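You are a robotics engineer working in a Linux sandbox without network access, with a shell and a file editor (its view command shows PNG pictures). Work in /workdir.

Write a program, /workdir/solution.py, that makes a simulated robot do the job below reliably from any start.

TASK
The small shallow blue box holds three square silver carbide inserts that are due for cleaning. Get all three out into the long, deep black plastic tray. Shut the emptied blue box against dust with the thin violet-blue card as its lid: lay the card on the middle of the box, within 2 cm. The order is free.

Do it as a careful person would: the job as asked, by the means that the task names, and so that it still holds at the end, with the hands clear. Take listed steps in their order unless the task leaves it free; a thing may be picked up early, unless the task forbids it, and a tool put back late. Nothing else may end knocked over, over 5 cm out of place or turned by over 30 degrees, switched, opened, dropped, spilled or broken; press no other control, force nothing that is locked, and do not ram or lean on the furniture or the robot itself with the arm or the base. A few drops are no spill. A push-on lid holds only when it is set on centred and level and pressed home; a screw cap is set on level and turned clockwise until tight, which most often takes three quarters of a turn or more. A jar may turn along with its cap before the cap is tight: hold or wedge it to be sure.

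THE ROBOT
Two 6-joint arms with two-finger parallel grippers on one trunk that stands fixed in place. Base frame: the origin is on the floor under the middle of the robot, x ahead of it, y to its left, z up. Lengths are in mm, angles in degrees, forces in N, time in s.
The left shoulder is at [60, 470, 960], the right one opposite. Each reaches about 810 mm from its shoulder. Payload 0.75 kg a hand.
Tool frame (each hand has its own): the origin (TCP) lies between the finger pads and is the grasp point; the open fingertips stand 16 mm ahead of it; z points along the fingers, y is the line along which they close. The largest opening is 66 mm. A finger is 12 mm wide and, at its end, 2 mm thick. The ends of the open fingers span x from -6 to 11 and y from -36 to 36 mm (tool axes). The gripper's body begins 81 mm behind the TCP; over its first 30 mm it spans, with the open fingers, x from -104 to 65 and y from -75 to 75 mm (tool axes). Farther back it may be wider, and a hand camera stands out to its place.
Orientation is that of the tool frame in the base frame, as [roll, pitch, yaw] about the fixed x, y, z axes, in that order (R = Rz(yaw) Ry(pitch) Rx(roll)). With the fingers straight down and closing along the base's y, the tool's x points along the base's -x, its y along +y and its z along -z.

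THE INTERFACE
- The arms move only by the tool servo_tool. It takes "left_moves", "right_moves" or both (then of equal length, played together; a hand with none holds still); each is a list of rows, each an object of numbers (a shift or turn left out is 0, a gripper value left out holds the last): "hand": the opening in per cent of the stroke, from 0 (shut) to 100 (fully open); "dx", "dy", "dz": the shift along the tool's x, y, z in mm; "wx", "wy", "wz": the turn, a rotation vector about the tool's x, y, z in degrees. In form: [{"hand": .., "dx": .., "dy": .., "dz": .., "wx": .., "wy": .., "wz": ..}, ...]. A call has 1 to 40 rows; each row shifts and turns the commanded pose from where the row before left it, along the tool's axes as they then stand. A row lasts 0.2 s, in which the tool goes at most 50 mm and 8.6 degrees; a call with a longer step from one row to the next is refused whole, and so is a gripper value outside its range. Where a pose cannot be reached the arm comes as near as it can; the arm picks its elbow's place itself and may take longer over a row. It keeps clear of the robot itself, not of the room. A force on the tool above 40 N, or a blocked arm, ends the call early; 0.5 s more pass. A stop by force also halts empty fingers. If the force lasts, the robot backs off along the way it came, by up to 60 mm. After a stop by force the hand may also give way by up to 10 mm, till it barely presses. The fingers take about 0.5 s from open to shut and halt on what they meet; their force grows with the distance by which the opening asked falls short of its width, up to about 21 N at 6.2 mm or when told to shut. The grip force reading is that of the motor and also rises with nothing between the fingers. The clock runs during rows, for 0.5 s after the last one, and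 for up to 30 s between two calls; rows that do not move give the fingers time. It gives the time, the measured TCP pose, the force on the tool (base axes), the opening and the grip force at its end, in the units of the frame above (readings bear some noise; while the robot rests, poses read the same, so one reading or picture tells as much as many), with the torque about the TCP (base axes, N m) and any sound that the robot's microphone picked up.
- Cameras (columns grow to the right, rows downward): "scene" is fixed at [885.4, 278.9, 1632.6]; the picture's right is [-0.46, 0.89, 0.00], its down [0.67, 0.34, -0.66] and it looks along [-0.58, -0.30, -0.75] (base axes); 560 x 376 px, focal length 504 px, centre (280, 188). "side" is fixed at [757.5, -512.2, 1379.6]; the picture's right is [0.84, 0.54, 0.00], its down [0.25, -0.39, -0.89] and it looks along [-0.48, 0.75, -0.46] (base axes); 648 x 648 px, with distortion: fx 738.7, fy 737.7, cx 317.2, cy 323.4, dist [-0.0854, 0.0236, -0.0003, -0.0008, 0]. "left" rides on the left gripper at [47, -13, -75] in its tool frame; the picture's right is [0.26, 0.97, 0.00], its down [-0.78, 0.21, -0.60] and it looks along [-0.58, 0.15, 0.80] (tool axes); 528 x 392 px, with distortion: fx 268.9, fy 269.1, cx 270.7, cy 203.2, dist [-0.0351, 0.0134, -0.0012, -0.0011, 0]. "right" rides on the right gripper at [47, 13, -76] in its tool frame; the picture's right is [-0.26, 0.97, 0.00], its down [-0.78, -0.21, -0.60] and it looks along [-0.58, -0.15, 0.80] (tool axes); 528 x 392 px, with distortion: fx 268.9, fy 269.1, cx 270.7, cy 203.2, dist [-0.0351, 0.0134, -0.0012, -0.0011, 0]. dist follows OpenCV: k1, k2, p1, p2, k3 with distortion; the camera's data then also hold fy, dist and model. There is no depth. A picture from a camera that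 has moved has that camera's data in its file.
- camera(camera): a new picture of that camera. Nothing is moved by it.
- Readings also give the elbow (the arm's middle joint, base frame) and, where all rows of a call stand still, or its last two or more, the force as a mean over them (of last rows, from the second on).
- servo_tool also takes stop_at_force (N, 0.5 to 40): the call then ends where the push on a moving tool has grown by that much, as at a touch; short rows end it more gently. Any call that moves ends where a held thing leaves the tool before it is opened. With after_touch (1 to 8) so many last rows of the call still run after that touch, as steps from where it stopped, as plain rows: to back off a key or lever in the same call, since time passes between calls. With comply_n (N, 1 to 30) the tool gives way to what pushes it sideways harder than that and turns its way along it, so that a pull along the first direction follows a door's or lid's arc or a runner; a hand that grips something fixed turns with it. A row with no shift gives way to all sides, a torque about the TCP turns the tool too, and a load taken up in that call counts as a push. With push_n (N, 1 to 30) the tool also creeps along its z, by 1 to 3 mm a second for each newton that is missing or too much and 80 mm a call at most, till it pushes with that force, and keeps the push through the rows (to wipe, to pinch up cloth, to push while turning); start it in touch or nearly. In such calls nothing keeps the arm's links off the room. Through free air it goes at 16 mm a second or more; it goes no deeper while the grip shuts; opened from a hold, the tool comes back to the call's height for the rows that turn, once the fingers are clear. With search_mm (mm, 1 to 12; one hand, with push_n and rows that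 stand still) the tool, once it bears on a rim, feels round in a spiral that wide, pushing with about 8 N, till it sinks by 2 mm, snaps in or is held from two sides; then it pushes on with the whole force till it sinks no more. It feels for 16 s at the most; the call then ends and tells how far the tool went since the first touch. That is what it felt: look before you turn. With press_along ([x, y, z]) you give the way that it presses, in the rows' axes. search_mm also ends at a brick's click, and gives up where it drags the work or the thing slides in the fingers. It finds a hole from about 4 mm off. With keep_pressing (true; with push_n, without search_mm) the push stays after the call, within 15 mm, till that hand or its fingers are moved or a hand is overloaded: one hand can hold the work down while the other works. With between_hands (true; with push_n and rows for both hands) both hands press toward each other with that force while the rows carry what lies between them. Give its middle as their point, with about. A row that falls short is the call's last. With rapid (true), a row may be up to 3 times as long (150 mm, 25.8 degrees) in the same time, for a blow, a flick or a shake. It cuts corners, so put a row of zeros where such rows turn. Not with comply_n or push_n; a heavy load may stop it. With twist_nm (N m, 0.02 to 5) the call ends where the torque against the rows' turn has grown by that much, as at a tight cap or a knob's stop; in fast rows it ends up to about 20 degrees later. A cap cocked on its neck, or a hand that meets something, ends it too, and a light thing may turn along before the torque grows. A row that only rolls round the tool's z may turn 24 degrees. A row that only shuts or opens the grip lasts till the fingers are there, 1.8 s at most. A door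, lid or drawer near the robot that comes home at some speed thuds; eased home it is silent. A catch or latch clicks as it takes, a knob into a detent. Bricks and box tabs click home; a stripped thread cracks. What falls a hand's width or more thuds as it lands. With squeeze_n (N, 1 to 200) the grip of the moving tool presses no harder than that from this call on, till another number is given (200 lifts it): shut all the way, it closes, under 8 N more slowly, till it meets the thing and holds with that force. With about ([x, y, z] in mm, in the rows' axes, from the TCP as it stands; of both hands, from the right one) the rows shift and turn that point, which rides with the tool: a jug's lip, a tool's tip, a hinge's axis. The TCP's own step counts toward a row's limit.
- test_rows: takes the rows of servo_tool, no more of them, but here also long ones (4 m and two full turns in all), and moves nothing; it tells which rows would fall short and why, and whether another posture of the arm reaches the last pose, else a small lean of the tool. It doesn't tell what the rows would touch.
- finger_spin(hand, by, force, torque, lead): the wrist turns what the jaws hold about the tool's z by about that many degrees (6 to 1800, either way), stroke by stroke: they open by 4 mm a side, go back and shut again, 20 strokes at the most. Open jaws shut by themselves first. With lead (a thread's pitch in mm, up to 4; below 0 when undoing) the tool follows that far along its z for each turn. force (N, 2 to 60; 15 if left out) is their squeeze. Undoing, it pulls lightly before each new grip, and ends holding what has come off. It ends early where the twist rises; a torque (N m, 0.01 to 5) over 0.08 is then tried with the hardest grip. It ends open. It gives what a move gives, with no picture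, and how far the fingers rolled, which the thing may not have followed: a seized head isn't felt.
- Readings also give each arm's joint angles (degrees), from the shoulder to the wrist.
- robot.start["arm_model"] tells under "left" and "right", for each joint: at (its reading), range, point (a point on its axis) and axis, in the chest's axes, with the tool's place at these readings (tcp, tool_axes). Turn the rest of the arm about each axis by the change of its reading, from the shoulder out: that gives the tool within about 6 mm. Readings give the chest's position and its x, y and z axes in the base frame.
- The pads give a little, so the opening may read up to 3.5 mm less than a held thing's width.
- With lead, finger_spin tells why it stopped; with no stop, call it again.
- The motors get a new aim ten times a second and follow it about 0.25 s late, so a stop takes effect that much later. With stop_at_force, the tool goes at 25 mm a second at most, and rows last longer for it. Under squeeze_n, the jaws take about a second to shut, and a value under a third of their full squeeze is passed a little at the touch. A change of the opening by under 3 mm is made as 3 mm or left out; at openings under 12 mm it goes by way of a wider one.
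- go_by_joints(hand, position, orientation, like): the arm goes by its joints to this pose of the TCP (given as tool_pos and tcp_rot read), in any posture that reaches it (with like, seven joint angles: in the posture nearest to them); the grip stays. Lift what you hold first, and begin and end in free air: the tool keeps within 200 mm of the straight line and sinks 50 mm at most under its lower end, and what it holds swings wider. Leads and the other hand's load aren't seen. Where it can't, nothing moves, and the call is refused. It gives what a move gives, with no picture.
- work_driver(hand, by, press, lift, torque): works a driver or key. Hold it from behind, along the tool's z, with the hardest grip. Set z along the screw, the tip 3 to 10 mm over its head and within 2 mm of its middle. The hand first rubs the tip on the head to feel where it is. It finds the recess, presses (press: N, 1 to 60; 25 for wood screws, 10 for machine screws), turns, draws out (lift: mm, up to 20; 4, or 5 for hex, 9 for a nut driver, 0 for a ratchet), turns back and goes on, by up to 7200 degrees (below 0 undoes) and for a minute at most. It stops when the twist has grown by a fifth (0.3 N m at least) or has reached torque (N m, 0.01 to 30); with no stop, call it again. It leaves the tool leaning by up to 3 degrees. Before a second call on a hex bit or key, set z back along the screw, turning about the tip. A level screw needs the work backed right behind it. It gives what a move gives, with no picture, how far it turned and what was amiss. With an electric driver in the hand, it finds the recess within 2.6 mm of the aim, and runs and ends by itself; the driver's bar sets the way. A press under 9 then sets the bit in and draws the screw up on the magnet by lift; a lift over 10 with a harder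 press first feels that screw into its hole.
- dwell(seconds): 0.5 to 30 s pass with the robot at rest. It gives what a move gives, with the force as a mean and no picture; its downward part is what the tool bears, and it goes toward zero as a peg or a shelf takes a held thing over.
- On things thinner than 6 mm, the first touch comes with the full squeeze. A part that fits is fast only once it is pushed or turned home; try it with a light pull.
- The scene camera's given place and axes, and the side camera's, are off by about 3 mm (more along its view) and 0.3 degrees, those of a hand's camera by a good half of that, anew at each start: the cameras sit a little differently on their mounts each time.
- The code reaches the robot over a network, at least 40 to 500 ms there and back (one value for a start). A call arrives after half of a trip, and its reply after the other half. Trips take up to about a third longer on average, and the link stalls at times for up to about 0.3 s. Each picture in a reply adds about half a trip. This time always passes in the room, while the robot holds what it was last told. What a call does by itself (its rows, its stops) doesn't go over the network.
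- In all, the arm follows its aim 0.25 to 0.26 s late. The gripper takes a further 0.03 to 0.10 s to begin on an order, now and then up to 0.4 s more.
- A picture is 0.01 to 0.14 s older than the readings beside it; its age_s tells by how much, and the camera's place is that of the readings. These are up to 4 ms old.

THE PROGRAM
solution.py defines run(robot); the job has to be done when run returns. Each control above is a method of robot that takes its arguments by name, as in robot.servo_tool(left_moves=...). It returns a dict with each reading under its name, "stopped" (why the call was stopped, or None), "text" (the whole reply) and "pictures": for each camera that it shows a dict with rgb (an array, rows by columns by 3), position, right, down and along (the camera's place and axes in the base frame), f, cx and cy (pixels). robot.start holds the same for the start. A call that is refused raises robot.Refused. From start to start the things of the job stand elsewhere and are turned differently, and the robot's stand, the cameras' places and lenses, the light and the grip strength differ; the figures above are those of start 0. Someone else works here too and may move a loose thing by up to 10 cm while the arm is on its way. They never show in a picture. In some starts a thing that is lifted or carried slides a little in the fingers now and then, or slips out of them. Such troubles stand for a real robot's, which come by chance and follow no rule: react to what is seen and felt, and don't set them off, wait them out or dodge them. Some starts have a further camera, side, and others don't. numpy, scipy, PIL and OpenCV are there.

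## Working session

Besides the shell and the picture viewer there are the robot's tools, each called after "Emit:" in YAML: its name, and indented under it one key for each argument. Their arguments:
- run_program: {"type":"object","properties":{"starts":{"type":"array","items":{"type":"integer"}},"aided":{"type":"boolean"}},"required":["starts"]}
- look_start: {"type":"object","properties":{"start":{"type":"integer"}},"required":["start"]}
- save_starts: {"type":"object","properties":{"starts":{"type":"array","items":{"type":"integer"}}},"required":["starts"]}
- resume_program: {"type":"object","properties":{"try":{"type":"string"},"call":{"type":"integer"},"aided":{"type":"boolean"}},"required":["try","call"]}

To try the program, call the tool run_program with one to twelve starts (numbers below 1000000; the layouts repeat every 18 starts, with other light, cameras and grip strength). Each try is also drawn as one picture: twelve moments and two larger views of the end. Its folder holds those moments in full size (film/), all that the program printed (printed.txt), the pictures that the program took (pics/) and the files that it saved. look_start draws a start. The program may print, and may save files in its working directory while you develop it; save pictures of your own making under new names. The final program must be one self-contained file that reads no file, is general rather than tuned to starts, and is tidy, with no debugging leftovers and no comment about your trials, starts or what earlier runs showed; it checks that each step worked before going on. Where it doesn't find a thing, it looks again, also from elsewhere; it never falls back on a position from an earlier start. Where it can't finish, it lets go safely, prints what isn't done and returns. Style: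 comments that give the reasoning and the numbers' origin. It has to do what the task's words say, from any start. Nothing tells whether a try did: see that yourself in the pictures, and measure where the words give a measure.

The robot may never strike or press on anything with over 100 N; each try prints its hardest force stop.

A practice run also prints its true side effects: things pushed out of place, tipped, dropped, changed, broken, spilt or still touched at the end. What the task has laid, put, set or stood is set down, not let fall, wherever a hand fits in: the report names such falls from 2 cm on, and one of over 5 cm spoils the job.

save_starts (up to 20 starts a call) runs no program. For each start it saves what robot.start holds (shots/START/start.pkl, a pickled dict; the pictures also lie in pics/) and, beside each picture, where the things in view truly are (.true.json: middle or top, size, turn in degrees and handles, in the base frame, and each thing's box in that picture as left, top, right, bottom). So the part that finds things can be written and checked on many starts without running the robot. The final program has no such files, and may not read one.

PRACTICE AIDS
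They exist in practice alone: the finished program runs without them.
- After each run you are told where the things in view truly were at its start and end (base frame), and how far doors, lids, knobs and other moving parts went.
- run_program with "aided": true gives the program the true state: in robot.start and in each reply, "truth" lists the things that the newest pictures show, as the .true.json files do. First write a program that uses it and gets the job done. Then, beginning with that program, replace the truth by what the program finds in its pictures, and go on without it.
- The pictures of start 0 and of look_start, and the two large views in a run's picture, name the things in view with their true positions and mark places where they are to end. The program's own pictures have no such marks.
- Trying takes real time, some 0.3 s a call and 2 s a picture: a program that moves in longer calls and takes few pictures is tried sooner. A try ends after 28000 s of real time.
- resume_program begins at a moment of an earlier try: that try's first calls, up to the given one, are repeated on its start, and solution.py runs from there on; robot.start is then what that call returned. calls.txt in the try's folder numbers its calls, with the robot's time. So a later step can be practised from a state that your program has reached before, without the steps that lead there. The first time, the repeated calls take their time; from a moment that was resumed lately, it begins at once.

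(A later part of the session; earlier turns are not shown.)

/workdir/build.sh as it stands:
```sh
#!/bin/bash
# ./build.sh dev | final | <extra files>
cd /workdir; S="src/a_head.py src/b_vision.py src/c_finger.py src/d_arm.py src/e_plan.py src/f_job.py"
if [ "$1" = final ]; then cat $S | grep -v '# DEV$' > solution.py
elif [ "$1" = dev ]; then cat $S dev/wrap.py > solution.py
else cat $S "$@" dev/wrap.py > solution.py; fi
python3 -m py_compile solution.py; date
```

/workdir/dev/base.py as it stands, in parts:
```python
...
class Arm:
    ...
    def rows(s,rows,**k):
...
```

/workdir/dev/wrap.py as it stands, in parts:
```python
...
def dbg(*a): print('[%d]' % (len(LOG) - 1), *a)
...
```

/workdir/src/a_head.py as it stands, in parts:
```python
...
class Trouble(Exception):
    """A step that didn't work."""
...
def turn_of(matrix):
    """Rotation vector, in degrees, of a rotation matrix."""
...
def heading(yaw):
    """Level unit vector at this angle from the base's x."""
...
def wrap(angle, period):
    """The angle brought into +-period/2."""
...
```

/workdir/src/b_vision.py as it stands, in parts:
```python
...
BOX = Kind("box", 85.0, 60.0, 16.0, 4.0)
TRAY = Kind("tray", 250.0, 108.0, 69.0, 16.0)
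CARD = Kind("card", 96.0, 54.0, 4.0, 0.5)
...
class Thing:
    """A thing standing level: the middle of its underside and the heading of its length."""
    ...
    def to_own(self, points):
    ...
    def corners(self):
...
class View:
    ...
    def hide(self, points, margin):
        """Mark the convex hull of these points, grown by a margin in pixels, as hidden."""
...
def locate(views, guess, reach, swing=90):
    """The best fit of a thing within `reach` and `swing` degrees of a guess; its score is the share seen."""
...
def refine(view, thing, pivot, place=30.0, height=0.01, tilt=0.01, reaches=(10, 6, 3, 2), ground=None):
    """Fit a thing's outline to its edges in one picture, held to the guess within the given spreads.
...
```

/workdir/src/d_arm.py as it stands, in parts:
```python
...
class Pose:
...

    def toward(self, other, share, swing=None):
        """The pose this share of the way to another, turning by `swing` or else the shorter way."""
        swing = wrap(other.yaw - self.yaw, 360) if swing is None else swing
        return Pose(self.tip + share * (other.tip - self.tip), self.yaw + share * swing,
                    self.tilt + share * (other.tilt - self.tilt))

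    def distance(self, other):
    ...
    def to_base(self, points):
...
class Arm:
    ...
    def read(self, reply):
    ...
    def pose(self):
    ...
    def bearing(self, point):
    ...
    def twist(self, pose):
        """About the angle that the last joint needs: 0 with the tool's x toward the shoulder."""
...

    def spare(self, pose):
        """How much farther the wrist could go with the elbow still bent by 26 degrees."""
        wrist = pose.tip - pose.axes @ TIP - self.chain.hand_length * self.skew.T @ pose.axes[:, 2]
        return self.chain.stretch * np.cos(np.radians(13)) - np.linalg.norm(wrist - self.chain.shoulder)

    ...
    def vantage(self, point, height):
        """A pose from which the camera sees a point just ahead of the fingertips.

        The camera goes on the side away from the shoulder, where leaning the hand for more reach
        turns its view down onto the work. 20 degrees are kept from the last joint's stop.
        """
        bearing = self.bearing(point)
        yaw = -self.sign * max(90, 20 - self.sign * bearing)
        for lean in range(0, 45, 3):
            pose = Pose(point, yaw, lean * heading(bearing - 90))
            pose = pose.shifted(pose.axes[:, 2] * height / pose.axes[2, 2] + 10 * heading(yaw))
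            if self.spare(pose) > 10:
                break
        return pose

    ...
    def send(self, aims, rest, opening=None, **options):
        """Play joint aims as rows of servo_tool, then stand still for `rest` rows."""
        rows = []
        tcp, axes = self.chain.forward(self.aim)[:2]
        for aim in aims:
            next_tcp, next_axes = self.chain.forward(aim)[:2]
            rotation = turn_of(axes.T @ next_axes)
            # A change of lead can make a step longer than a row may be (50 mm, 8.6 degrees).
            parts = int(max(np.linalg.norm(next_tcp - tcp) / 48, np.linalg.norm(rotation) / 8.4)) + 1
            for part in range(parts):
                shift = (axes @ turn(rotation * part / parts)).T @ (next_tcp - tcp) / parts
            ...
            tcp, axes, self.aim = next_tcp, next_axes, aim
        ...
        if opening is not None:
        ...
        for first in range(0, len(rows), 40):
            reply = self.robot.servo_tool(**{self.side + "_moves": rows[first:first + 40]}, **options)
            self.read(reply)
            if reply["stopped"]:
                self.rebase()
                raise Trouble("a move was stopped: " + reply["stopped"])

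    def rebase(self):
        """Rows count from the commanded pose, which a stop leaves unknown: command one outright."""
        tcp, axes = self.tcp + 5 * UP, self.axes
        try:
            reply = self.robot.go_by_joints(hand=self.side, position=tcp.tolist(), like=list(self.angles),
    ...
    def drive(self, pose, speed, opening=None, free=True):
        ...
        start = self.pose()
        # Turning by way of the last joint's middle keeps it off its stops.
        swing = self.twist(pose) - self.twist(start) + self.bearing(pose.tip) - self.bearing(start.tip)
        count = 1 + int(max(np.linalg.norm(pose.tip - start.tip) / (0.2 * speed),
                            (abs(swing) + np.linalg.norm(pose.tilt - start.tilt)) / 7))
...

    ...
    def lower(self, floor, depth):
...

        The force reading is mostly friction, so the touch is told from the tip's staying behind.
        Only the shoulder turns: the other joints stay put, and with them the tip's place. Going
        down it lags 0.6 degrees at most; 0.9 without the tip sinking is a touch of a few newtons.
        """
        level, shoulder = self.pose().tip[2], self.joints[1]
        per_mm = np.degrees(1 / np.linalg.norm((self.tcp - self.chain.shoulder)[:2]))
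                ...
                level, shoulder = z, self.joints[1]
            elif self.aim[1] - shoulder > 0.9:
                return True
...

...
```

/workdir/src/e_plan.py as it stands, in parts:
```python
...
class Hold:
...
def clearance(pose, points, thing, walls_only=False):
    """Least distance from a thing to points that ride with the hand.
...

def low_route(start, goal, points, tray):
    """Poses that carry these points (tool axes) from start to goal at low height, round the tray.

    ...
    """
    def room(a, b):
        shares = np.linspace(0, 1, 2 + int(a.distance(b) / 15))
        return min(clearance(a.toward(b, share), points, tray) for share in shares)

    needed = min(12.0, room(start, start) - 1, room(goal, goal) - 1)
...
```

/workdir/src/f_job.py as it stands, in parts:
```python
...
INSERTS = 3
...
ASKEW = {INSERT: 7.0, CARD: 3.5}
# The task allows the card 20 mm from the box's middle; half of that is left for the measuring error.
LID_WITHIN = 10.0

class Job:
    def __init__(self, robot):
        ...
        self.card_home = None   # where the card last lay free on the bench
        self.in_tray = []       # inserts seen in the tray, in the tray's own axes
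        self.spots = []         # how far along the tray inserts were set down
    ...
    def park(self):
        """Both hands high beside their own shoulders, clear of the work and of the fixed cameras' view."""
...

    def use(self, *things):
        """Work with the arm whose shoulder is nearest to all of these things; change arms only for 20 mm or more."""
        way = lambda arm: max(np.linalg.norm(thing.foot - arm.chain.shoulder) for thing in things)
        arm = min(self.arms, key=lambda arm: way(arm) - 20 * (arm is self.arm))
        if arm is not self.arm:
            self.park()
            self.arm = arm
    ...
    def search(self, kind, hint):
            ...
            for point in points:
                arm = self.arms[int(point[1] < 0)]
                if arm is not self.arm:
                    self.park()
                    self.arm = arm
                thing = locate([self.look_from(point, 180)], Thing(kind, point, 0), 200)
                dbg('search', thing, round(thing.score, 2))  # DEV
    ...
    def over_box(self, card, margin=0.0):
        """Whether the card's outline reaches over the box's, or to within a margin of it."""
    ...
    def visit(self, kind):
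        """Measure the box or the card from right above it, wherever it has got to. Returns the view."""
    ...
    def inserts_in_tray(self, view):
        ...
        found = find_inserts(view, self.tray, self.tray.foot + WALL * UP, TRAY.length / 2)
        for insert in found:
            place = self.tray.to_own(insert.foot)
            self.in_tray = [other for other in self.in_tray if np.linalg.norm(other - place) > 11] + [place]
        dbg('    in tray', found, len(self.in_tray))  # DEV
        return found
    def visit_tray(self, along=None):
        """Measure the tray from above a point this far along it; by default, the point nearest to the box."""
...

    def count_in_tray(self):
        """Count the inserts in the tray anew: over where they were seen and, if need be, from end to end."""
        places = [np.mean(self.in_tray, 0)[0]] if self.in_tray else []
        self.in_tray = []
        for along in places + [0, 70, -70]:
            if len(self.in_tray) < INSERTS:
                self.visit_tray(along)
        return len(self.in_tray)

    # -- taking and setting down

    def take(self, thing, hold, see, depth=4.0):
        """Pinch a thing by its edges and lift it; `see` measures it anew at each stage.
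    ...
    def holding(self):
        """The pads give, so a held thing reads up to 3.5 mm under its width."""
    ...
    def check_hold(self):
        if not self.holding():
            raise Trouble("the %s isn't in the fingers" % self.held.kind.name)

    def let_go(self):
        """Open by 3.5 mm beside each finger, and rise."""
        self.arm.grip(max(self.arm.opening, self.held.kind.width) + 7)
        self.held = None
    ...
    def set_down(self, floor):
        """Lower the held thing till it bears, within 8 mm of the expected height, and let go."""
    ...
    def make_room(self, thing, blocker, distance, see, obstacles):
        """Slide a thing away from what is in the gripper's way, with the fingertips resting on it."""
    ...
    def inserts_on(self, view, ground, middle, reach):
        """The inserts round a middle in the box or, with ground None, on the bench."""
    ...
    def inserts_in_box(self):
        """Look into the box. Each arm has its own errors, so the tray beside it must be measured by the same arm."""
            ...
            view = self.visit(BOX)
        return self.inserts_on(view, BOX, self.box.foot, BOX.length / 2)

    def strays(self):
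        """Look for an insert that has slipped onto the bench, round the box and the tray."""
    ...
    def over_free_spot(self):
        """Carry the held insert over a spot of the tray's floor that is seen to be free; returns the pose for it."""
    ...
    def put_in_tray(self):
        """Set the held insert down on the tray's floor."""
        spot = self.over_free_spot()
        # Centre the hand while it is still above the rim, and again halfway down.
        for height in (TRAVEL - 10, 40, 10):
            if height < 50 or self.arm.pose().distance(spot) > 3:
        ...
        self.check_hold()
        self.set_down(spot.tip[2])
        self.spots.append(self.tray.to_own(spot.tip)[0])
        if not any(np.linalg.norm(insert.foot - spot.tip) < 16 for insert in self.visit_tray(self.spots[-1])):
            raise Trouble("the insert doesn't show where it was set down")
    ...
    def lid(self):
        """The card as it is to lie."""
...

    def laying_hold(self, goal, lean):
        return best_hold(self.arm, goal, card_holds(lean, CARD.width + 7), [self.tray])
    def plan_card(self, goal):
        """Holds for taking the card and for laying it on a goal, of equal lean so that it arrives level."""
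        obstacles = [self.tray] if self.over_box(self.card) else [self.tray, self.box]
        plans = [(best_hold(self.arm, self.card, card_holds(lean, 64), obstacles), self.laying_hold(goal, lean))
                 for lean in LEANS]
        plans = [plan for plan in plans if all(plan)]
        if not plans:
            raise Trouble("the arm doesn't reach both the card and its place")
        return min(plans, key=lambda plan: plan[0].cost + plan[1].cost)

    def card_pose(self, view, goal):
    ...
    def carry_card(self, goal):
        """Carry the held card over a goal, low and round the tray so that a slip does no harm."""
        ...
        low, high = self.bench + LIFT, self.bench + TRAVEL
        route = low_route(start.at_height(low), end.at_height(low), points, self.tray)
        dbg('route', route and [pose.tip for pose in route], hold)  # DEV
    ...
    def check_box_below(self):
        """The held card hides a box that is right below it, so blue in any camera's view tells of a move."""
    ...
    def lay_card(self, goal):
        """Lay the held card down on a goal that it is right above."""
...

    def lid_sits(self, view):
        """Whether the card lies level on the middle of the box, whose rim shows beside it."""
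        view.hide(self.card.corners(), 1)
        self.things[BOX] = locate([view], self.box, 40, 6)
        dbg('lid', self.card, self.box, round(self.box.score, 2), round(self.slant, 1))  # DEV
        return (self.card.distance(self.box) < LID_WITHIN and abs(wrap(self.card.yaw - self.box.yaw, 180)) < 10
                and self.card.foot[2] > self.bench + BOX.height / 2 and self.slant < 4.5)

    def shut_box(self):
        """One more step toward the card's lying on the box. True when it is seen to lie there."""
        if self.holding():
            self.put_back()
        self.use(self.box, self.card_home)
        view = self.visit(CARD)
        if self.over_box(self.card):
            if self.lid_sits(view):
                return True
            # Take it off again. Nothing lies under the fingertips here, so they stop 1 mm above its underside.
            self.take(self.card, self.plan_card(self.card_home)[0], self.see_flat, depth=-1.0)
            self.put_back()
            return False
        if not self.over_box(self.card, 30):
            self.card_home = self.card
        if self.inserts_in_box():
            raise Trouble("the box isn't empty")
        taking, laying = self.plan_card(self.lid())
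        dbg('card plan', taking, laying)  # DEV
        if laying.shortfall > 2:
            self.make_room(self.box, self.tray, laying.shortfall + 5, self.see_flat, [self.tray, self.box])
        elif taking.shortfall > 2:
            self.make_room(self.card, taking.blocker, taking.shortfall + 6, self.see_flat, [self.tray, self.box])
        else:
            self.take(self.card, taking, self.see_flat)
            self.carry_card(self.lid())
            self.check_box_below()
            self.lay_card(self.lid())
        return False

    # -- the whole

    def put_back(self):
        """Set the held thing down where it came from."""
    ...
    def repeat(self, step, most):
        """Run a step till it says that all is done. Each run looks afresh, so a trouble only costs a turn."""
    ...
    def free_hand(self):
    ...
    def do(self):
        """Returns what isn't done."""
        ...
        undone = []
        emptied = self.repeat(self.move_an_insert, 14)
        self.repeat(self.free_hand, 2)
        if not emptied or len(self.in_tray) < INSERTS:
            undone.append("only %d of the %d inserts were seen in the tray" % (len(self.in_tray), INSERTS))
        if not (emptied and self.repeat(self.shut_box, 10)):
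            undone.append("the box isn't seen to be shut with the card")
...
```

```bash
cd /workdir && python3 - <<'E'
import re
def sub(path, old, new, count=1):
    s=open(path).read(); assert s.count(old)>=1,(path,old); assert count!=1 or s.count(old)==1,(path,old,s.count(old)); open(path,'w').write(s.replace(old,new))
d='src/d_arm.py'; e='src/e_plan.py'; f='src/f_job.py'
# lower: be slower to believe in a touch well above the floor
sub(d,'''        Only the shoulder turns: the other joints stay put, and with them the tip's place. Going
        down it lags 0.6 degrees at most; 0.9 without the tip sinking is a touch of a few newtons.
''','''        Only the shoulder turns: the other joints stay put, and with them the tip's place. Going
        down it mostly lags under 0.6 degrees, so 0.9 without the tip sinking is a touch of a few
        newtons. Stretched out it can stick for 1 degree: a touch well above the floor must bear more.
''')
sub(d,'elif self.aim[1] - shoulder > 0.9:','elif self.aim[1] - shoulder > (0.9 if z < floor + 2.5 else 1.7):')
# swing
sub(d,'''    def spare(self, pose):''','''    def swing(self, start, goal):
        """The turn from one pose to another by way of the last joint's middle, which keeps it off its stops."""
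        return self.twist(goal) - self.twist(start) + self.bearing(goal.tip) - self.bearing(start.tip)

    def spare(self, pose):''')
sub(d,'''        # Turning by way of the last joint's middle keeps it off its stops.
        swing = self.twist(pose) - self.twist(start) + self.bearing(pose.tip) - self.bearing(start.tip)
''','''        swing = self.swing(start, pose)
''')
sub(d,'''    def toward(self, other, share, swing=None):
        """The pose this share of the way to another, turning by `swing` or else the shorter way."""
        swing = wrap(other.yaw - self.yaw, 360) if swing is None else swing
''','''    def toward(self, other, share, swing):
        """The pose this share of the way to another, with a turn by `swing` in all."""
''')
sub(e,'def low_route(start, goal, points, tray):','def low_route(arm, start, goal, points, tray):')
sub(e,'''        shares = np.linspace(0, 1, 2 + int(a.distance(b) / 15))
        return min(clearance(a.toward(b, share), points, tray) for share in shares)
''','''        swing = arm.swing(a, b)
        shares = np.linspace(0, 1, 2 + int((a.distance(b) + abs(swing)) / 15))
        return min(clearance(a.toward(b, share, swing), points, tray) for share in shares)
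''')
sub(f,'low_route(start.at','low_route(self.arm, start.at')
sub(d,'+ 10 * heading(yaw))','+ 22 * heading(yaw))')
sub(d,'"""A pose from which the camera sees a point just ahead of the fingertips.','"""A pose from which the camera sees a point, and 60 mm round it, just ahead of the fingertips.')
# tray bookkeeping
sub(f,'''        for insert in found:
            place = self.tray.to_own(insert.foot)
            self.in_tray = [other for other in self.in_tray if np.linalg.norm(other - place) > 11] + [place]
''','''        places = [self.tray.to_own(insert.foot) for insert in found]
        self.in_tray = places + [old for old in self.in_tray if all(np.linalg.norm(old - place) > 11 for place in places)]
''')
E
grep -n "slant" src/*.py
```

```text
src/b_vision.py:345:        # Whatever isn't blue in the box is an insert, even if it lies aslant and its outline doesn't fit.
src/f_job.py:28:        self.slant = 0.0        # how far from level the card was last seen to lie on the box
src/f_job.py:131:            # At the box the card may lie aslant, so there it can't serve to level the hand.
src/f_job.py:132:            fitted, slant = refine(view, rough, rough.foot, height=12.0, tilt=8.0, ground=BOX)
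src/f_job.py:133:            self.slant = np.linalg.norm(turn_of(slant))
src/f_job.py:134:            dbg('    at box', fitted, '%.2f/%.2f' % (rough.score, fitted.score), turn_of(slant))  # DEV
src/f_job.py:450:        dbg('lid', self.card, self.box, round(self.box.score, 2), round(self.slant, 1))  # DEV
src/f_job.py:452:                and self.card.foot[2] > self.bench + BOX.height / 2 and self.slant < 4.5)
```

```bash
cd /workdir && python3 - <<'E'
def sub(path, old, new):
    s=open(path).read(); assert s.count(old)==1,(path,old,s.count(old)); open(path,'w').write(s.replace(old,new))
d='src/d_arm.py'; e='src/e_plan.py'; f='src/f_job.py'
sub(f,'''# The task allows the card 20 mm from the box's middle; half of that is left for the measuring error.
LID_WITHIN = 10.0''','''# The task allows the card 20 mm from the box's middle; 8 are left for the measuring error. So near
# the middle, its centre of mass is within the walls that carry it, and it can only lie flat.
LID_WITHIN = 12.0''')
sub(f,'''        self.slant = 0.0        # how far from level the card was last seen to lie on the box
''','')
sub(f,'''        self.in_tray = []       # inserts seen''','''        self.in_box = INSERTS   # how many inserts were last seen in the box
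        self.in_tray = []       # inserts seen''')
sub(f,'''    def use(self, *things):
        """Work with the arm whose shoulder is nearest to all of these things; change arms only for 20 mm or more."""
        way = lambda arm: max(np.linalg.norm(thing.foot - arm.chain.shoulder) for thing in things)
        arm = min(self.arms, key=lambda arm: way(arm) - 20 * (arm is self.arm))
        if arm is not self.arm:
''','''    def arm_for(self, *things):
        """The arm whose shoulder is nearest to all of these things; the one at work may be 20 mm farther."""
        def way(arm, thing):
            # Either end of the tray will do.
            ends = (-70, 70) if thing.kind is TRAY else (0,)
            return min(np.linalg.norm(thing.to_base([end, 0, 0]) - arm.chain.shoulder) for end in ends)

        return min(self.arms, key=lambda arm: max(way(arm, thing) for thing in things) - 20 * (arm is self.arm))

    def use(self, arm):
        if arm is not self.arm:
''')
sub(f,'''                arm = self.arms[int(point[1] < 0)]
                if arm is not self.arm:
                    self.park()
                    self.arm = arm
''','''                self.use(self.arms[int(point[1] < 0)])
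''')
sub(f,'''            # At the box the card may lie aslant, so there it can't serve to level the hand.
            fitted, slant = refine(view, rough, rough.foot, height=12.0, tilt=8.0, ground=BOX)
            self.slant = np.linalg.norm(turn_of(slant))
            dbg('    at box', fitted, '%.2f/%.2f' % (rough.score, fitted.score), turn_of(slant))  # DEV
''','''            # At the box the card may lie aslant, so there it can't serve to level the hand.
            fitted, _ = refine(view, rough, rough.foot, height=12.0, tilt=2.0, ground=BOX)
            dbg('    at box', fitted, '%.2f/%.2f' % (rough.score, fitted.score), turn_of(_))  # DEV
''')
sub(f,'''    def count_in_tray(self):
        """Count the inserts in the tray anew: over where they were seen and, if need be, from end to end."""
        places = [np.mean(self.in_tray, 0)[0]] if self.in_tray else []
        self.in_tray = []
        for along in places + [0, 70, -70]:
            if len(self.in_tray) < INSERTS:
                self.visit_tray(along)
        return len(self.in_tray)
''','''    def count_in_tray(self):
        """Count the inserts in the tray anew: over where they were set and, while any is missing, from end to end."""
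        self.in_tray = []
        for along in [np.mean(self.spots or [0]), 70, -70]:
            if self.missing():
                self.visit_tray(along)

    def missing(self):
        return self.in_box + len(self.in_tray) < INSERTS
''')
sub(f,'''        return self.inserts_on(view, BOX, self.box.foot, BOX.length / 2)
''','''        found = self.inserts_on(view, BOX, self.box.foot, BOX.length / 2)
        self.in_box = len(found)
        return found
''')
sub(f,'''        spot = self.over_free_spot()
''','''        spot = self.over_free_spot()
        self.spots.append(self.tray.to_own(spot.tip)[0])
''')
sub(f,'''        self.set_down(spot.tip[2])
        self.spots.append(self.tray.to_own(spot.tip)[0])
''','''        self.set_down(spot.tip[2])
''')
sub(f,'''        if not self.holding():
            self.use(self.box)
            inserts, ground = self.inserts_in_box(), BOX
            if not inserts and self.count_in_tray() < INSERTS:
                inserts, ground = self.strays(), None
''','''        arm = self.arm_for(self.box, self.tray)
        if self.holding() and arm is not self.arm:
            self.put_back()
        if not self.holding():
            self.use(arm)
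            inserts, ground = self.inserts_in_box(), BOX
            # One that has slipped may lie in the tray, where the next mustn't be set on it, or on the bench.
            if self.missing() or not inserts:
                self.count_in_tray()
            if self.missing() and not inserts:
                inserts, ground = self.strays(), None
''')
sub(f,'''    def laying_hold(self, goal, lean):''','''    def handover(self):
        """A place 15 mm off the box's end, where one arm can leave the card for the other."""
        side = np.sign(self.box.to_own(self.card.foot)[0])
        return Thing(CARD, self.box.to_base([side * ((BOX.length + CARD.length) / 2 + 15), 0, 0]), self.box.yaw)

    def laying_hold(self, goal, lean):''')
sub(f,'''        """Holds for taking the card and for laying it on a goal, of equal lean so that it arrives level."""''',
'''        """Holds for taking the card and for laying it on a goal, of equal lean so that it arrives level.

        None if the arm doesn't reach both.
        """''')
sub(f,'''        plans = [plan for plan in plans if all(plan)]
        if not plans:
            raise Trouble("the arm doesn't reach both the card and its place")
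        return min(plans, key=lambda plan: plan[0].cost + plan[1].cost)
''','''        return min(filter(all, plans), key=lambda plan: plan[0].cost + plan[1].cost, default=None)
''')
a=open(f).read(); i=a.index('    def lid_sits(self, view):'); j=a.index('    # -- the whole')
a=a[:i]+'''    def lid_sits(self, view):
        """Whether the card lies on the middle of the box: it is at the rim's height, and no blue shows far from it."""
        view.hide(self.card.corners(), 1)
        self.things[BOX] = locate([view], self.box, 40, 6)
        dbg('lid', self.card, self.box, round(self.box.score, 2))  # DEV
        return (self.card.distance(self.box) < LID_WITHIN and abs(wrap(self.card.yaw - self.box.yaw, 180)) < 10
                and self.card.foot[2] > self.bench + BOX.height / 2)

    def move_card(self, goal):
        """Bring the card to a goal or, where the gripper has no room for that, first make room."""
        plan = self.plan_card(goal)
        dbg('card plan', plan)  # DEV
        if plan is None:
            raise Trouble("the arm doesn't reach both the card and its place")
        taking, laying = plan
        shutting, obstacles = self.over_box(goal), [self.tray, self.box]
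        if shutting and laying.shortfall > 2:
            return self.make_room(self.box, self.tray, laying.shortfall + 5, self.see_flat, obstacles)
        if self.over_box(self.card):
            # The box is wider than the card, so here the fingertips must stop above its rim.
            self.take(self.card, taking, self.see_flat, depth=-2.5)
        elif taking.shortfall > 2:
            return self.make_room(self.card, taking.blocker, taking.shortfall + 6, self.see_flat, obstacles)
        else:
            self.take(self.card, taking, self.see_flat)
        self.carry_card(goal)
        if shutting:
            self.check_box_below()
        self.lay_card(goal)

    def shut_box(self):
        """One more step toward the card's lying on the box. True when it is seen to lie there."""
        self.free_hand()
        self.use(self.arm_for(self.box, self.card))
        if not self.plan_card(self.lid()):
            self.use(self.arm_for(self.card))
        view = self.visit(CARD)
        if self.over_box(self.card):
            if self.lid_sits(view):
                return True
            # The box can be measured only with the card off it again.
            self.move_card(self.card_home)
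            return False
        if not self.over_box(self.card, 10):
            self.card_home = self.card
        if self.inserts_in_box():
            raise Trouble("the box isn't empty")
        self.move_card(self.lid() if self.plan_card(self.lid()) else self.handover())
        return False

'''+a[j:]
open(f,'w').write(a)
sub(f,'''        emptied = self.repeat(self.move_an_insert, 14)
        self.repeat(self.free_hand, 2)
        if not emptied or len(self.in_tray) < INSERTS:
''','''        self.repeat(self.move_an_insert, 14)
        self.repeat(self.free_hand, 2)
        if self.in_box or len(self.in_tray) < INSERTS:
''')
sub(f,"        if not (emptied and self.repeat(self.shut_box, 10)):","        if self.in_box or not self.repeat(self.shut_box, 10):")
sub(d,'''            reply = self.robot.servo_tool(**{self.side + "_moves": rows[first:first + 40]}, **options)
            self.read(reply)
            if reply["stopped"]:
                self.rebase()
                raise Trouble("a move was stopped: " + reply["stopped"])
''','''            try:
                reply = self.robot.servo_tool(**{self.side + "_moves": rows[first:first + 40]}, **options)
                self.read(reply)
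                reason = reply["stopped"]
            except self.robot.Refused as refusal:
                reason = str(refusal)
            if reason:
                self.rebase()
                raise Trouble("a move didn't finish: " + reason)
''')
E
./build.sh dev
```

```text
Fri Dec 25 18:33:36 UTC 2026
```

Emit:
run_program:
  starts: [7,9,10,11,12,13,14,15,16,6,1,2]

```text
start 7: the program ran to its end; ended at 239 s after 152 calls; force stops 0; side effects: none; picture: runs/010_start7/film.png
truly, at the start (base frame, mm): carbide insert middle [340.0, -94.0, 885.0], turned -90.0 degrees; green wet grinder trough middle [460.0, -70.0, 914.0], turned 0.0 degrees; carbide insert middle [345.0, -55.0, 885.0], turned -90.0 degrees; carbide insert middle [340.0, -70.0, 885.0], turned -90.0 degrees; diamond hone card middle [369.0, 154.0, 882.0], turned -90.0 degrees; insert tray middle [340.0, -70.0, 888.0], turned -90.0 degrees; beech blank middle [374.0, -330.0, 900.0], turned -85.0 degrees; polishing block middle [584.0, 40.0, 896.0], turned -5.0 degrees; wax tin lid middle [504.0, -350.0, 916.0], turned -90.0 degrees; wax tin middle [504.0, -350.0, 899.0], turned -90.0 degrees; sanding block middle [584.0, -250.0, 895.0], turned -5.0 degrees; walnut panel middle [609.0, -90.0, 889.0], turned -90.0 degrees; worn carbide insert middle [579.0, 370.0, 954.0], turned -108.0 degrees; star wrench middle [690.0, 160.0, 889.0], turned -90.0 degrees
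truly, at the end (base frame, mm): carbide insert middle [461.0, -110.0, 885.0], turned -91.0 degrees; green wet grinder trough middle [461.0, -70.0, 914.0], turned 0.0 degrees; carbide insert middle [460.0, -80.0, 885.0], turned -3.0 degrees; carbide insert middle [461.0, -150.0, 885.0], turned -89.0 degrees; diamond hone card middle [330.0, -76.0, 898.0], turned -91.0 degrees; insert tray middle [331.0, -76.0, 888.0], turned -90.0 degrees; beech blank middle [374.0, -330.0, 900.0], turned -85.0 degrees; wax tin lid middle [504.0, -350.0, 916.0], turned -90.0 degrees; wax tin middle [504.0, -350.0, 899.0], turned -90.0 degrees; worn carbide insert middle [579.0, 370.0, 954.0], turned -108.0 degrees; helical cutterhead middle [579.0, 380.0, 923.0], turned -90.0 degrees; cutterhead cradle middle [579.0, 370.0, 903.0], turned -90.0 degrees; wooden mallet middle [494.0, -510.0, 910.0], turned 2.0 degrees; sanding block middle [584.0, -250.0, 895.0], turned -5.0 degrees; beeswax puck middle [614.0, -370.0, 891.0], turned -90.0 degrees
cand insert at (462.1, -73.6, 885.4), turned 0.0 59 -> [461.9 -74.1 885.4] -1 1.0
[111]     in tray [insert at (464.4, -143.6, 885.4), turned 2.5, insert at (463.6, -104.4, 885.4), turned -0.3, insert at (461.9, -74.1, 885.4), turned -0.6] 3
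[113]     fit box at (333.6, -70.2, 881.3), turned -88.4 0.94/1.00 [ 2.5 -2.8  0. ]
[113] card plan (hold(op 64 turn 0 lean 15 roll 0 shift [1.5 0. ] cost 0.8 short 0.0 None), hold(op 61 turn 0 lean 15 roll 0 shift [1.5 0. ] cost 1.4 short 0.0 None))
[113] take card at (365.8, 156.9, 879.5), turned -87.8 hold(op 64 turn 0 lean 15 roll 0 shift [1.5 0. ] cost 0.8 short 0.0 None)
[117]     fit card at (370.7, 156.0, 882.9), turned -86.6 0.90/1.00 [ 2.7 -2.4  0. ]
[117]   hover 30 err [-6.2  1.1 25.9]
[120]     fit card at (370.3, 155.6, 882.7), turned -86.7 0.92/1.00 [ 2.8 -2.3  0. ]
[120]   hover 30 err [ 1.8  0.9 29.3]
[123]     fit card at (370.5, 156.0, 882.9), turned -86.4 0.93/1.00 [ 2.7 -2.1 -0. ]
[123]   hover 7 err [ 0.5 -0.6  7.7]
[124]       lower z-floor 4.3 [369.8 153.4] lag 1.21 0.84
[125]       lower z-floor 1.6 [369.5 154. ] lag 1.10 0.77
[126]       lower z-floor 1.5 [369.6 154. ] lag 1.03 1.01
[127]     fit card at (370.6, 156.3, 882.9), turned -86.4 0.94/1.00 [ 2.6 -2.   0. ]
[127]   down: off [ 0.7  1.2 -1.5] tilt [0.1 0.7 0. ]
[128]   grip 53.5
[129] route [array([351.8,  71.3, 912.3]), array([333.7, -71.7, 912.3])] hold(op 61 turn 0 lean 15 roll 0 shift [1.5 0. ] cost 1.5 short 0.0 None)
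[134]     box below box at (333.6, -72.2, 881.3), turned -86.9 0.1
[135]     in hand card at (334.5, -67.8, 909.0), turned -87.4 0.91 vs card at (334.0, -69.2, 909.3), turned -88.5 [ 2.7 -0.8  0. ]
[136]   lid err [ 0.1 -0.2 13.7] [-12.3  -1.    0. ]
[137]     in hand card at (333.9, -70.3, 911.3), turned -88.1 0.96 vs card at (333.2, -71.7, 911.3), turned -89.5 [ 3.3 -1.2  0. ]
[138]   lid err [ 0.1 -0.2  5.9] [-11.7  -1.3   0. ]
[139]       lower z-floor 3.3 [333.3 -73.7] lag 0.76 0.76
[140]       lower z-floor 3.3 [333.2 -73.7] lag 0.95 0.98
[141]       lower z-floor 3.3 [333.2 -73.8] lag 1.14 1.14
[142]       lower z-floor 3.3 [333.3 -74.2] lag 1.33 1.24
[143]       lower z-floor 3.3 [333.4 -74.3] lag 1.52 1.42
[144]       lower z-floor 3.1 [333.3 -74.4] lag 1.71 1.59
[151]     at box card at (331.7, -75.7, 896.8), turned -95.9 0.89/0.84 [-3.3  0.4  0. ]
[151] lid card at (331.7, -75.7, 896.8), turned -95.9 box at (331.6, -80.2, 881.3), turned -94.4 -0.03
The inserts lie in the tray and the card lies on the box.

start 9: the program ran to its end; ended at 248 s after 177 calls; force stops 0; side effects: none; picture: runs/010_start9/film.png
truly, at the start (base frame, mm): carbide insert middle [390.0, 6.0, 885.0], turned -90.0 degrees; green wet grinder trough middle [510.0, 30.0, 914.0], turned 0.0 degrees; carbide insert middle [395.0, 45.0, 885.0], turned -90.0 degrees; carbide insert middle [390.0, 30.0, 885.0], turned -90.0 degrees; diamond hone card middle [481.0, 255.0, 882.0], turned -90.0 degrees; insert tray middle [390.0, 30.0, 888.0], turned -90.0 degrees; beech blank middle [424.0, -230.0, 900.0], turned -85.0 degrees; wax tin lid middle [554.0, -250.0, 916.0], turned -90.0 degrees; wax tin middle [554.0, -250.0, 899.0], turned -90.0 degrees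; sanding block middle [634.0, -150.0, 895.0], turned -5.0 degrees; polishing block middle [634.0, 140.0, 896.0], turned -5.0 degrees
truly, at the end (base frame, mm): carbide insert middle [492.0, 45.0, 885.0], turned -87.0 degrees; green wet grinder trough middle [485.0, -26.0, 914.0], turned 1.0 degrees; carbide insert middle [507.0, 73.0, 885.0], turned 180.0 degrees; carbide insert middle [492.0, 13.0, 885.0], turned -85.0 degrees; diamond hone card middle [369.0, 33.0, 898.0], turned -89.0 degrees; insert tray middle [371.0, 32.0, 888.0], turned -90.0 degrees; beech blank middle [424.0, -230.0, 900.0], turned -85.0 degrees; wax tin lid middle [554.0, -250.0, 916.0], turned -90.0 degrees; wax tin middle [554.0, -250.0, 899.0], turned -90.0 degrees; wooden mallet middle [544.0, -410.0, 910.0], turned 2.0 degrees; helical cutterhead middle [629.0, 480.0, 923.0], turned -90.0 degrees
0 turn 0 lean 0 roll 0 shift [0 0] cost 0.0 short 0.0 None)
[133]     fit box at (374.3, 31.3, 879.0), turned -91.9 0.63/1.00 [-1.1  1.6 -0. ]
[135]       lower z-floor 2.5 [373.8  32.6] lag 0.70 0.63
[136]       lower z-floor 1.1 [373.7  32.7] lag 0.84 0.61
[137]       lower z-floor 1.0 [373.7  32.7] lag 0.83 0.82
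[138]       lower z-floor 1.0 [373.8  32.7] lag 1.04 1.02
[143]     fit card at (480.8, 256.0, 878.7), turned -92.2 0.94/1.00 [-1.6  1.7 -0. ]
[145]     fit box at (369.3, 31.4, 878.8), turned -91.5 0.92/1.00 [-1.3  1.6 -0. ]
[145] card plan (hold(op 64 turn 0 lean 0 roll 0 shift [0. 0.] cost 0.3 short 0.0 None), hold(op 61 turn 0 lean 0 roll 0 shift [0. 0.] cost 0.0 short 0.0 None))
[145] take card at (480.8, 256.0, 878.7), turned -92.2 hold(op 64 turn 0 lean 0 roll 0 shift [0. 0.] cost 0.3 short 0.0 None)
[148]     fit card at (480.7, 254.7, 878.8), turned -92.7 0.94/1.00 [-2.2  1.6 -0. ]
[148]   hover 30 err [ 0.3  0.5 32.1]
[150]     fit card at (480.8, 254.1, 879.0), turned -92.9 0.94/1.00 [-2.2  1.5 -0. ]
[150]   hover 7 err [0.5 0.4 8.1]
[151]       lower z-floor 0.9 [480.8 255.7] lag 1.19 0.56
[152]       lower z-floor 0.9 [480.8 255.7] lag 0.81 0.78
[153]       lower z-floor 0.9 [480.8 255.7] lag 1.05 1.05
[154]     fit card at (481.2, 254.4, 879.0), turned -92.9 0.93/1.00 [-2.2  1.4 -0. ]
[154]   down: off [-1.2  0.5 -0.9] tilt [ 0.3  0.3 -0. ]
[155]   grip 56.5
[156] route [array([365.2, 113.1, 909.8]), array([369.3,  31.4, 909.8])] hold(op 61 turn 0 lean 0 roll 0 shift [0. 0.] cost 0.3 short 0.0 None)
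[161]     box below box at (369.3, 33.4, 878.8), turned -91.5 0.08
[162]     in hand card at (369.4, 30.1, 906.0), turned -91.7 1.0 vs card at (369.5, 31.1, 908.8), turned -91.6 [0.5 0.9 0. ]
[163]   lid err [-0.9  0.1 13.7] [ 0.5  0.9 -0. ]
[164]     in hand card at (368.8, 31.5, 909.1), turned -91.2 0.98 vs card at (368.5, 32.5, 911.4), turned -91.2 [1.1 0.5 0. ]
[166]   lid err [-0.6  0.9  5.5] [ 1.1  0.5 -0. ]
[167]       lower z-floor 1.2 [367.6  33.5] lag 0.79 0.33
[168]       lower z-floor 1.1 [367.5  33.6] lag 0.55 0.58
[169]       lower z-floor 0.9 [367.5  33.5] lag 0.76 0.69
[170]       lower z-floor 0.3 [368.   33.2] lag 0.98 0.89
[171]       lower z-floor 0.2 [367.9  33.1] lag 1.11 0.95
[176]     at box card at (370.2, 30.2, 898.6), turned -91.2 0.91/0.95 [5.3 0.5 0. ]
[176] lid card at (370.2, 30.2, 898.6), turned -91.2 box at (371.3, 31.4, 878.8), turned -91.5 -0.0
The inserts lie in the tray and the card lies on the box.

start 10: the program ran to its end; ended at 286 s after 164 calls; force stops 0; side effects: none; picture: runs/010_start10/film.png
truly, at the start (base frame, mm): carbide insert middle [390.0, -44.0, 885.0], turned -90.0 degrees; green wet grinder trough middle [510.0, -20.0, 914.0], turned 0.0 degrees; carbide insert middle [395.0, -5.0, 885.0], turned -90.0 degrees; carbide insert middle [390.0, -20.0, 885.0], turned -90.0 degrees; diamond hone card middle [382.0, 107.0, 882.0], turned -90.0 degrees; insert tray middle [390.0, -20.0, 888.0], turned -90.0 degrees; beech blank middle [424.0, -280.0, 900.0], turned -85.0 degrees; wax tin lid middle [554.0, -300.0, 916.0], turned -90.0 degrees; polishing block middle [634.0, 90.0, 896.0], turned -5.0 degrees; wax tin middle [554.0, -300.0, 899.0], turned -90.0 degrees
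truly, at the end (base frame, mm): green wet grinder trough middle [506.0, -20.0, 914.0], turned -1.0 degrees; carbide insert middle [507.0, -21.0, 885.0], turned -1.0 degrees; carbide insert middle [513.0, -47.0, 885.0], turned -90.0 degrees; diamond hone card middle [394.0, -22.0, 898.0], turned -90.0 degrees; insert tray middle [395.0, -24.0, 888.0], turned -91.0 degrees; beech blank middle [424.0, -280.0, 900.0], turned -85.0 degrees; wax tin lid middle [554.0, -300.0, 916.0], turned -90.0 degrees; wax tin middle [554.0, -300.0, 899.0], turned -90.0 degrees; worn carbide insert middle [629.0, 420.0, 954.0], turned -108.0 degrees; helical cutterhead middle [629.0, 430.0, 923.0], turned -90.0 degrees; wooden mallet middle [544.0, -460.0, 910.0], turned 2.0 degrees; cutterhead cradle middle [629.0, 420.0, 903.0], turned -90.0 degrees
    scale 1.04
[119]       cand insert at (509.0, -12.9, 882.1), turned 0.0 67 -> [509.4 -13.  882.1] 0 1.0
[119]         scale 1.04
[119]       cand insert at (515.8, -38.4, 882.1), turned 0.0 63 -> [516.  -38.6 882.1] 1 1.0
[119]     in tray [insert at (519.5, -80.5, 882.1), turned 1.6, insert at (509.4, -13.0, 882.1), turned -0.2, insert at (516.0, -38.6, 882.1), turned 1.0] 3
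[121]     fit box at (394.1, -14.1, 878.5), turned -88.7 0.95/1.00 [-1.5 -1.7 -0. ]
[121] card plan (hold(op 64 turn 0 lean 10 roll 0 shift [1. 0.] cost 0.4 short 0.0 None), hold(op 61 turn 0 lean 10 roll 0 shift [1. 0.] cost 1.8 short 0.0 None))
[121] take card at (384.1, 116.5, 880.1), turned -88.8 hold(op 64 turn 0 lean 10 roll 0 shift [1. 0.] cost 0.4 short 0.0 None)
[126]     fit card at (383.9, 113.9, 879.0), turned -89.1 0.92/1.00 [-1.6 -1.9 -0. ]
[126]   hover 30 err [-0.   2.  30.5]
[132]     fit card at (384.6, 113.6, 880.1), turned -89.0 0.94/1.00 [-1.7 -1.9 -0. ]
[132]   hover 7 err [-1.  -0.2  7. ]
[133]       lower z-floor 4.3 [382.  113.6] lag 1.03 0.82
[134]       lower z-floor 3.1 [381.8 113.7] lag 1.06 0.86
[135]       lower z-floor 0.9 [381.1 114.1] lag 1.10 0.92
[136]       lower z-floor 0.9 [381.1 114.1] lag 1.16 1.16
[137]     fit card at (383.8, 113.8, 879.8), turned -89.1 0.93/1.00 [-1.8 -2.  -0. ]
[137]   down: off [-1.3  2.7 -1.2] tilt [0.5 0.7 0. ]
[138]   grip 53.5
[139] route [array([387.5,  50.1, 909.5]), array([394.1, -15.1, 909.5])] hold(op 61 turn 0 lean 10 roll 0 shift [1. 0.] cost 2.0 short 0.0 None)
[144]     box below box at (460.1, -10.1, 878.5), turned -107.2 -0.02
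[145]     in hand card at (394.5, -18.4, 907.0), turned -88.0 0.92 vs card at (394.5, -16.5, 908.1), turned -88.6 [0.7 0.7 0. ]
[148]   lid err [ 0.3  0.2 14.7] [-9.2  0.5  0. ]
[149]     in hand card at (394.4, -13.8, 909.2), turned -88.5 1.0 vs card at (394.5, -11.9, 910.3), turned -89.2 [0.8 0.7 0. ]
[151]   lid err [ 0.  -0.3  9.9] [-9.2  0.6  0. ]
[152]       lower z-floor 2.8 [394.1 -12.8] lag 1.17 0.05
[153]       lower z-floor 1.9 [394.4 -12.7] lag 0.24 0.32
[154]       lower z-floor 1.4 [394.8 -13.2] lag 0.52 0.60
[155]       lower z-floor 1.8 [394.8 -13.3] lag 0.71 0.56
[156]       lower z-floor 1.7 [394.9 -13.2] lag 0.91 0.77
[163]     at box card at (394.5, -21.5, 896.6), turned -91.5 0.93/1.00 [-1.5  0.4  0. ]
[163] lid card at (394.5, -21.5, 896.6), turned -91.5 box at (398.1, -20.1, 878.5), turned -85.7 -0.01
The inserts lie in the tray and the card lies on the box.

start 11: the program ran to its end; ended at 529 s after 368 calls; force stops 0; side effects: none; picture: runs/010_start11/film.png
truly, at the start (base frame, mm): carbide insert middle [390.0, -44.0, 885.0], turned -90.0 degrees; green wet grinder trough middle [510.0, -20.0, 914.0], turned 0.0 degrees; carbide insert middle [395.0, -5.0, 885.0], turned -90.0 degrees; carbide insert middle [390.0, -20.0, 885.0], turned -90.0 degrees; diamond hone card middle [355.0, 151.0, 882.0], turned -90.0 degrees; insert tray middle [390.0, -20.0, 888.0], turned -90.0 degrees; beech blank middle [424.0, -280.0, 900.0], turned -85.0 degrees; wax tin lid middle [554.0, -300.0, 916.0], turned -90.0 degrees; wax tin middle [554.0, -300.0, 899.0], turned -90.0 degrees; polishing block middle [634.0, 90.0, 896.0], turned -5.0 degrees; sanding block middle [634.0, -200.0, 895.0], turned -5.0 degrees
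truly, at the end (base frame, mm): carbide insert middle [512.0, -67.0, 885.0], turned 110.0 degrees; green wet grinder trough middle [508.0, -20.0, 914.0], turned 0.0 degrees; carbide insert middle [426.0, 1.0, 881.0], turned -73.0 degrees; carbide insert middle [512.0, -40.0, 885.0], turned -95.0 degrees; diamond hone card middle [385.0, -24.0, 898.0], turned -84.0 degrees; insert tray middle [386.0, -24.0, 888.0], turned -84.0 degrees; beech blank middle [424.0, -280.0, 900.0], turned -85.0 degrees; wax tin lid middle [554.0, -300.0, 916.0], turned -90.0 degrees; wax tin middle [554.0, -300.0, 899.0], turned -90.0 degrees; worn carbide insert middle [629.0, 420.0, 954.0], turned -108.0 degrees; helical cutterhead middle [629.0, 430.0, 923.0], turned -90.0 degrees; wooden mallet middle [544.0, -460.0, 910.0], turned 2.0 degrees
the commanded pose is now the measured one
[324]     at box card at (367.6, 73.2, 879.7), turned -86.6 0.65/0.97 [1.5 0.1 0. ]
[326]     fit box at (382.6, -25.8, 879.9), turned -84.0 0.93/1.00 [-1.   1.7 -0. ]
[326] card plan (hold(op 64 turn 0 lean 15 roll 0 shift [1.5 0. ] cost 0.7 short 0.0 None), hold(op 61 turn 0 lean 15 roll 0 shift [1.5 0. ] cost 0.9 short 0.0 None))
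[326] take card at (367.6, 73.2, 879.7), turned -86.6 hold(op 64 turn 0 lean 15 roll 0 shift [1.5 0. ] cost 0.7 short 0.0 None)
[330]     at box card at (365.5, 73.9, 877.9), turned -87.7 0.93/1.00 [-0.4  0.4  0. ]
[330]   hover 30 err [ 3.4  0.5 30.6]
[332]     at box card at (365.4, 73.9, 877.8), turned -87.7 0.95/0.98 [-0.5  0.1  0. ]
[332]   hover 30 err [ 2.   0.2 30.4]
[336]     at box card at (364.9, 73.8, 878.2), turned -87.8 0.96/1.00 [-0.4 -0.   0. ]
[336]   hover 7 err [0.7 0.6 7.2]
[337]       lower z-floor 1.3 [365.7  73.2] lag 1.03 0.16
[338]       lower z-floor 1.3 [365.7  73.1] lag 0.39 0.34
[339]       lower z-floor 1.3 [365.9  73.1] lag 0.62 0.56
[340]       lower z-floor 1.3 [366.  73.] lag 0.85 0.77
[341]       lower z-floor 1.3 [366.1  72.9] lag 1.08 0.99
[342]     at box card at (365.1, 73.8, 878.1), turned -87.8 0.95/0.99 [-0.3  0.1  0. ]
[342]   down: off [-0.6 -0.9 -1.4] tilt [0.5 0.4 0. ]
[343]   grip 53.5
[344] route [array([375.8,  22.5, 910.9]), array([382.7, -27.3, 910.9])] hold(op 61 turn 0 lean 15 roll 0 shift [1.5 0. ] cost 0.9 short 0.0 None)
[349]     box below box at (382.6, -19.8, 879.9), turned -84.0 0.0
[350]     in hand card at (382.8, -25.6, 905.9), turned -84.0 1.0 vs card at (382.8, -25.4, 907.3), turned -83.9 [0.3 0.3 0. ]
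[352]   lid err [ 0.5  0.4 12.5] [-14.6  -1.3   0. ]
[353]     in hand card at (383.0, -25.4, 908.3), turned -83.7 0.99 vs card at (383.1, -25.2, 909.8), turned -83.6 [0.4 0.5 0. ]
[355]   lid err [-0.7  0.1  4.8] [-14.6  -1.1   0. ]
[356]       lower z-floor -1.3 [382.9 -26.3] lag 0.67 0.06
[357]       lower z-floor -1.4 [383.1 -26.4] lag 0.26 0.20
[358]       lower z-floor -1.5 [383.3 -26.6] lag 0.45 0.36
[359]       lower z-floor -1.6 [383.4 -26.7] lag 0.65 0.52
[360]       lower z-floor -1.6 [383.5 -26.7] lag 0.84 0.80
[361]       lower z-floor -1.7 [383.8 -27. ] lag 1.04 0.88
[367]     at box card at (386.9, -22.2, 897.3), turned -86.9 0.92/0.95 [-1.2  0.1  0. ]
[367] lid card at (386.9, -22.2, 897.3), turned -86.9 box at (388.6, -29.8, 879.9), turned -88.5 -0.01
Not done: only 2 of the 3 inserts were seen in the tray

start 12: the program ran to its end; ended at 230 s after 161 calls; force stops 3, the hardest at 40 N; side effects: none; picture: runs/010_start12/film.png
truly, at the start (base frame, mm): carbide insert middle [390.0, -94.0, 885.0], turned -90.0 degrees; green wet grinder trough middle [510.0, -70.0, 914.0], turned 0.0 degrees; carbide insert middle [395.0, -55.0, 885.0], turned -90.0 degrees; carbide insert middle [390.0, -70.0, 885.0], turned -90.0 degrees; diamond hone card middle [537.0, 118.0, 882.0], turned -90.0 degrees; insert tray middle [390.0, -70.0, 888.0], turned -90.0 degrees; beech blank middle [424.0, -330.0, 900.0], turned -85.0 degrees; wax tin lid middle [554.0, -350.0, 916.0], turned -90.0 degrees; wax tin middle [554.0, -350.0, 899.0], turned -90.0 degrees; polishing block middle [634.0, 40.0, 896.0], turned -5.0 degrees
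truly, at the end (base frame, mm): carbide insert middle [507.0, -170.0, 885.0], turned -89.0 degrees; green wet grinder trough middle [507.0, -134.0, 914.0], turned 0.0 degrees; carbide insert middle [516.0, -102.0, 885.0], turned 179.0 degrees; carbide insert middle [514.0, -140.0, 885.0], turned -90.0 degrees; diamond hone card middle [384.0, -77.0, 898.0], turned -91.0 degrees; insert tray middle [386.0, -75.0, 888.0], turned -90.0 degrees; beech blank middle [424.0, -330.0, 900.0], turned -85.0 degrees; wax tin lid middle [554.0, -350.0, 916.0], turned -90.0 degrees; wax tin middle [554.0, -350.0, 899.0], turned -90.0 degrees; helical cutterhead middle [629.0, 380.0, 923.0], turned -90.0 degrees; wooden mallet middle [544.0, -510.0, 910.0], turned 2.0 degrees; cutterhead cradle middle [629.0, 370.0, 903.0], turned -90.0 degrees
 0.3  0. ]
[129]   grip 53.6
[131] route [array([398.5,  33.4, 911.9]), array([381.3, -77.9, 911.9])] hold(op 61 turn 0 lean 20 roll 0 shift [2. 0.] cost 3.2 short 0.0 None)
[136]     box below box at (379.3, -67.9, 880.9), turned -85.0 0.17
[137]     in hand card at (381.2, -75.4, 908.9), turned -89.4 1.0 vs card at (381.3, -75.0, 910.4), turned -89.4 [-0.2  0.   0. ]
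[138]   lid err [-0.   0.1 12.1] [-20.2  -0.2   0. ]
[139]     in hand card at (381.3, -75.8, 909.0), turned -89.4 1.0 vs card at (381.3, -75.3, 910.5), turned -89.5 [-0.2 -0.   0. ]
[140]   lid err [-0.5 -0.2  6.9] [-20.2  -0.2   0. ]
[141]       lower z-floor 2.6 [380.6 -77.9] lag 0.83 0.30
[142]       lower z-floor 2.6 [380.6 -78. ] lag 0.48 0.45
[143]       lower z-floor -0.2 [380.4 -78.2] lag 0.67 -0.07
[144]       lower z-floor -0.8 [381.3 -79.5] lag 0.11 -0.05
[145]       lower z-floor -1.0 [381.7 -80. ] lag 0.30 0.34
[146]       lower z-floor -0.8 [381.  -79.2] lag 0.53 0.53
[147]       lower z-floor -0.9 [381.  -79.2] lag 0.71 0.71
[148]       lower z-floor -1.2 [381.7 -80.3] lag 0.89 1.05
[149]       lower z-floor -1.1 [381.7 -79.6] lag 1.07 1.18
   STOPPED 151 stopped in row 5 (left hand): the force on the tool passed its limit at 40 N (the readings are from after the stop); the commanded pose is now the measured one
Trying again: a move didn't finish: stopped in row 5 (left hand): the force on the tool passed its limit at 40 N (the readings are from after the stop); the commanded pose is now the measured one
   STOPPED 153 stopped in row 6 (left hand): the force on the tool passed its limit at 40 N (the readings are from after the stop); the commanded pose is now the measured one
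Trying again: a move didn't finish: stopped in row 6 (left hand): the force on the tool passed its limit at 40 N (the readings are from after the stop); the commanded pose is now the measured one
   STOPPED 155 stopped in row 4 (left hand): the force on the tool passed its limit at 40 N (the readings are from after the stop); the commanded pose is now the measured one
Trying again: a move didn't finish: stopped in row 4 (left hand): the force on the tool passed its limit at 40 N (the readings are from after the stop); the commanded pose is now the measured one
[160]     at box card at (382.6, -72.5, 899.4), turned -88.1 0.64/0.98 [-2.6 -0.3  0. ]
[160] lid card at (382.6, -72.5, 899.4), turned -88.1 box at (385.3, -71.9, 880.9), turned -88.0 0.01
The inserts lie in the tray and the card lies on the box.

start 13: the program ran to its end; ended at 259 s after 159 calls; force stops 0; side effects: none; picture: runs/010_start13/film.png
truly, at the start (base frame, mm): carbide insert middle [390.0, 6.0, 885.0], turned -90.0 degrees; green wet grinder trough middle [510.0, 43.0, 914.0], turned -2.0 degrees; carbide insert middle [395.0, 45.0, 885.0], turned -90.0 degrees; carbide insert middle [390.0, 30.0, 885.0], turned -90.0 degrees; diamond hone card middle [399.0, 181.0, 882.0], turned -90.0 degrees; insert tray middle [390.0, 30.0, 888.0], turned -90.0 degrees; beech blank middle [424.0, -230.0, 900.0], turned -85.0 degrees; wax tin lid middle [554.0, -250.0, 916.0], turned -90.0 degrees; wax tin middle [554.0, -250.0, 899.0], turned -90.0 degrees; sanding block middle [634.0, -150.0, 895.0], turned -5.0 degrees; polishing block middle [634.0, 140.0, 896.0], turned -5.0 degrees
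truly, at the end (base frame, mm): carbide insert middle [520.0, 151.0, 885.0], turned -94.0 degrees; green wet grinder trough middle [515.0, 95.0, 914.0], turned -2.0 degrees; carbide insert middle [517.0, 175.0, 885.0], turned -2.0 degrees; carbide insert middle [523.0, 120.0, 885.0], turned -92.0 degrees; diamond hone card middle [389.0, 29.0, 898.0], turned -90.0 degrees; insert tray middle [391.0, 27.0, 888.0], turned -90.0 degrees; beech blank middle [424.0, -230.0, 900.0], turned -85.0 degrees; wax tin lid middle [554.0, -250.0, 916.0], turned -90.0 degrees; wax tin middle [554.0, -250.0, 899.0], turned -90.0 degrees; worn carbide insert middle [629.0, 470.0, 954.0], turned -108.0 degrees; wooden mallet middle [544.0, -410.0, 910.0], turned 2.0 degrees; helical cutterhead middle [629.0, 480.0, 923.0], turned -90.0 degrees
 cand insert at (518.9, 176.6, 885.9), turned 0.0 76 -> [518.9 176.9 885.9] -3 1.0
[117]         scale 1.03
[117]       cand insert at (521.2, 152.6, 885.9), turned 80.0 74 -> [521.2 152.6 885.9] 84 1.0
[117]     in tray [insert at (522.6, 121.3, 885.9), turned -4.0, insert at (518.9, 176.9, 885.9), turned -3.1, insert at (521.2, 152.6, 885.9), turned 83.8] 3
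[120]     fit card at (398.8, 181.1, 880.5), turned -92.2 0.95/1.00 [ 1.6 -0.5 -0. ]
[122]     fit box at (385.8, 27.4, 881.7), turned -91.8 0.94/1.00 [ 1.6 -0.5 -0. ]
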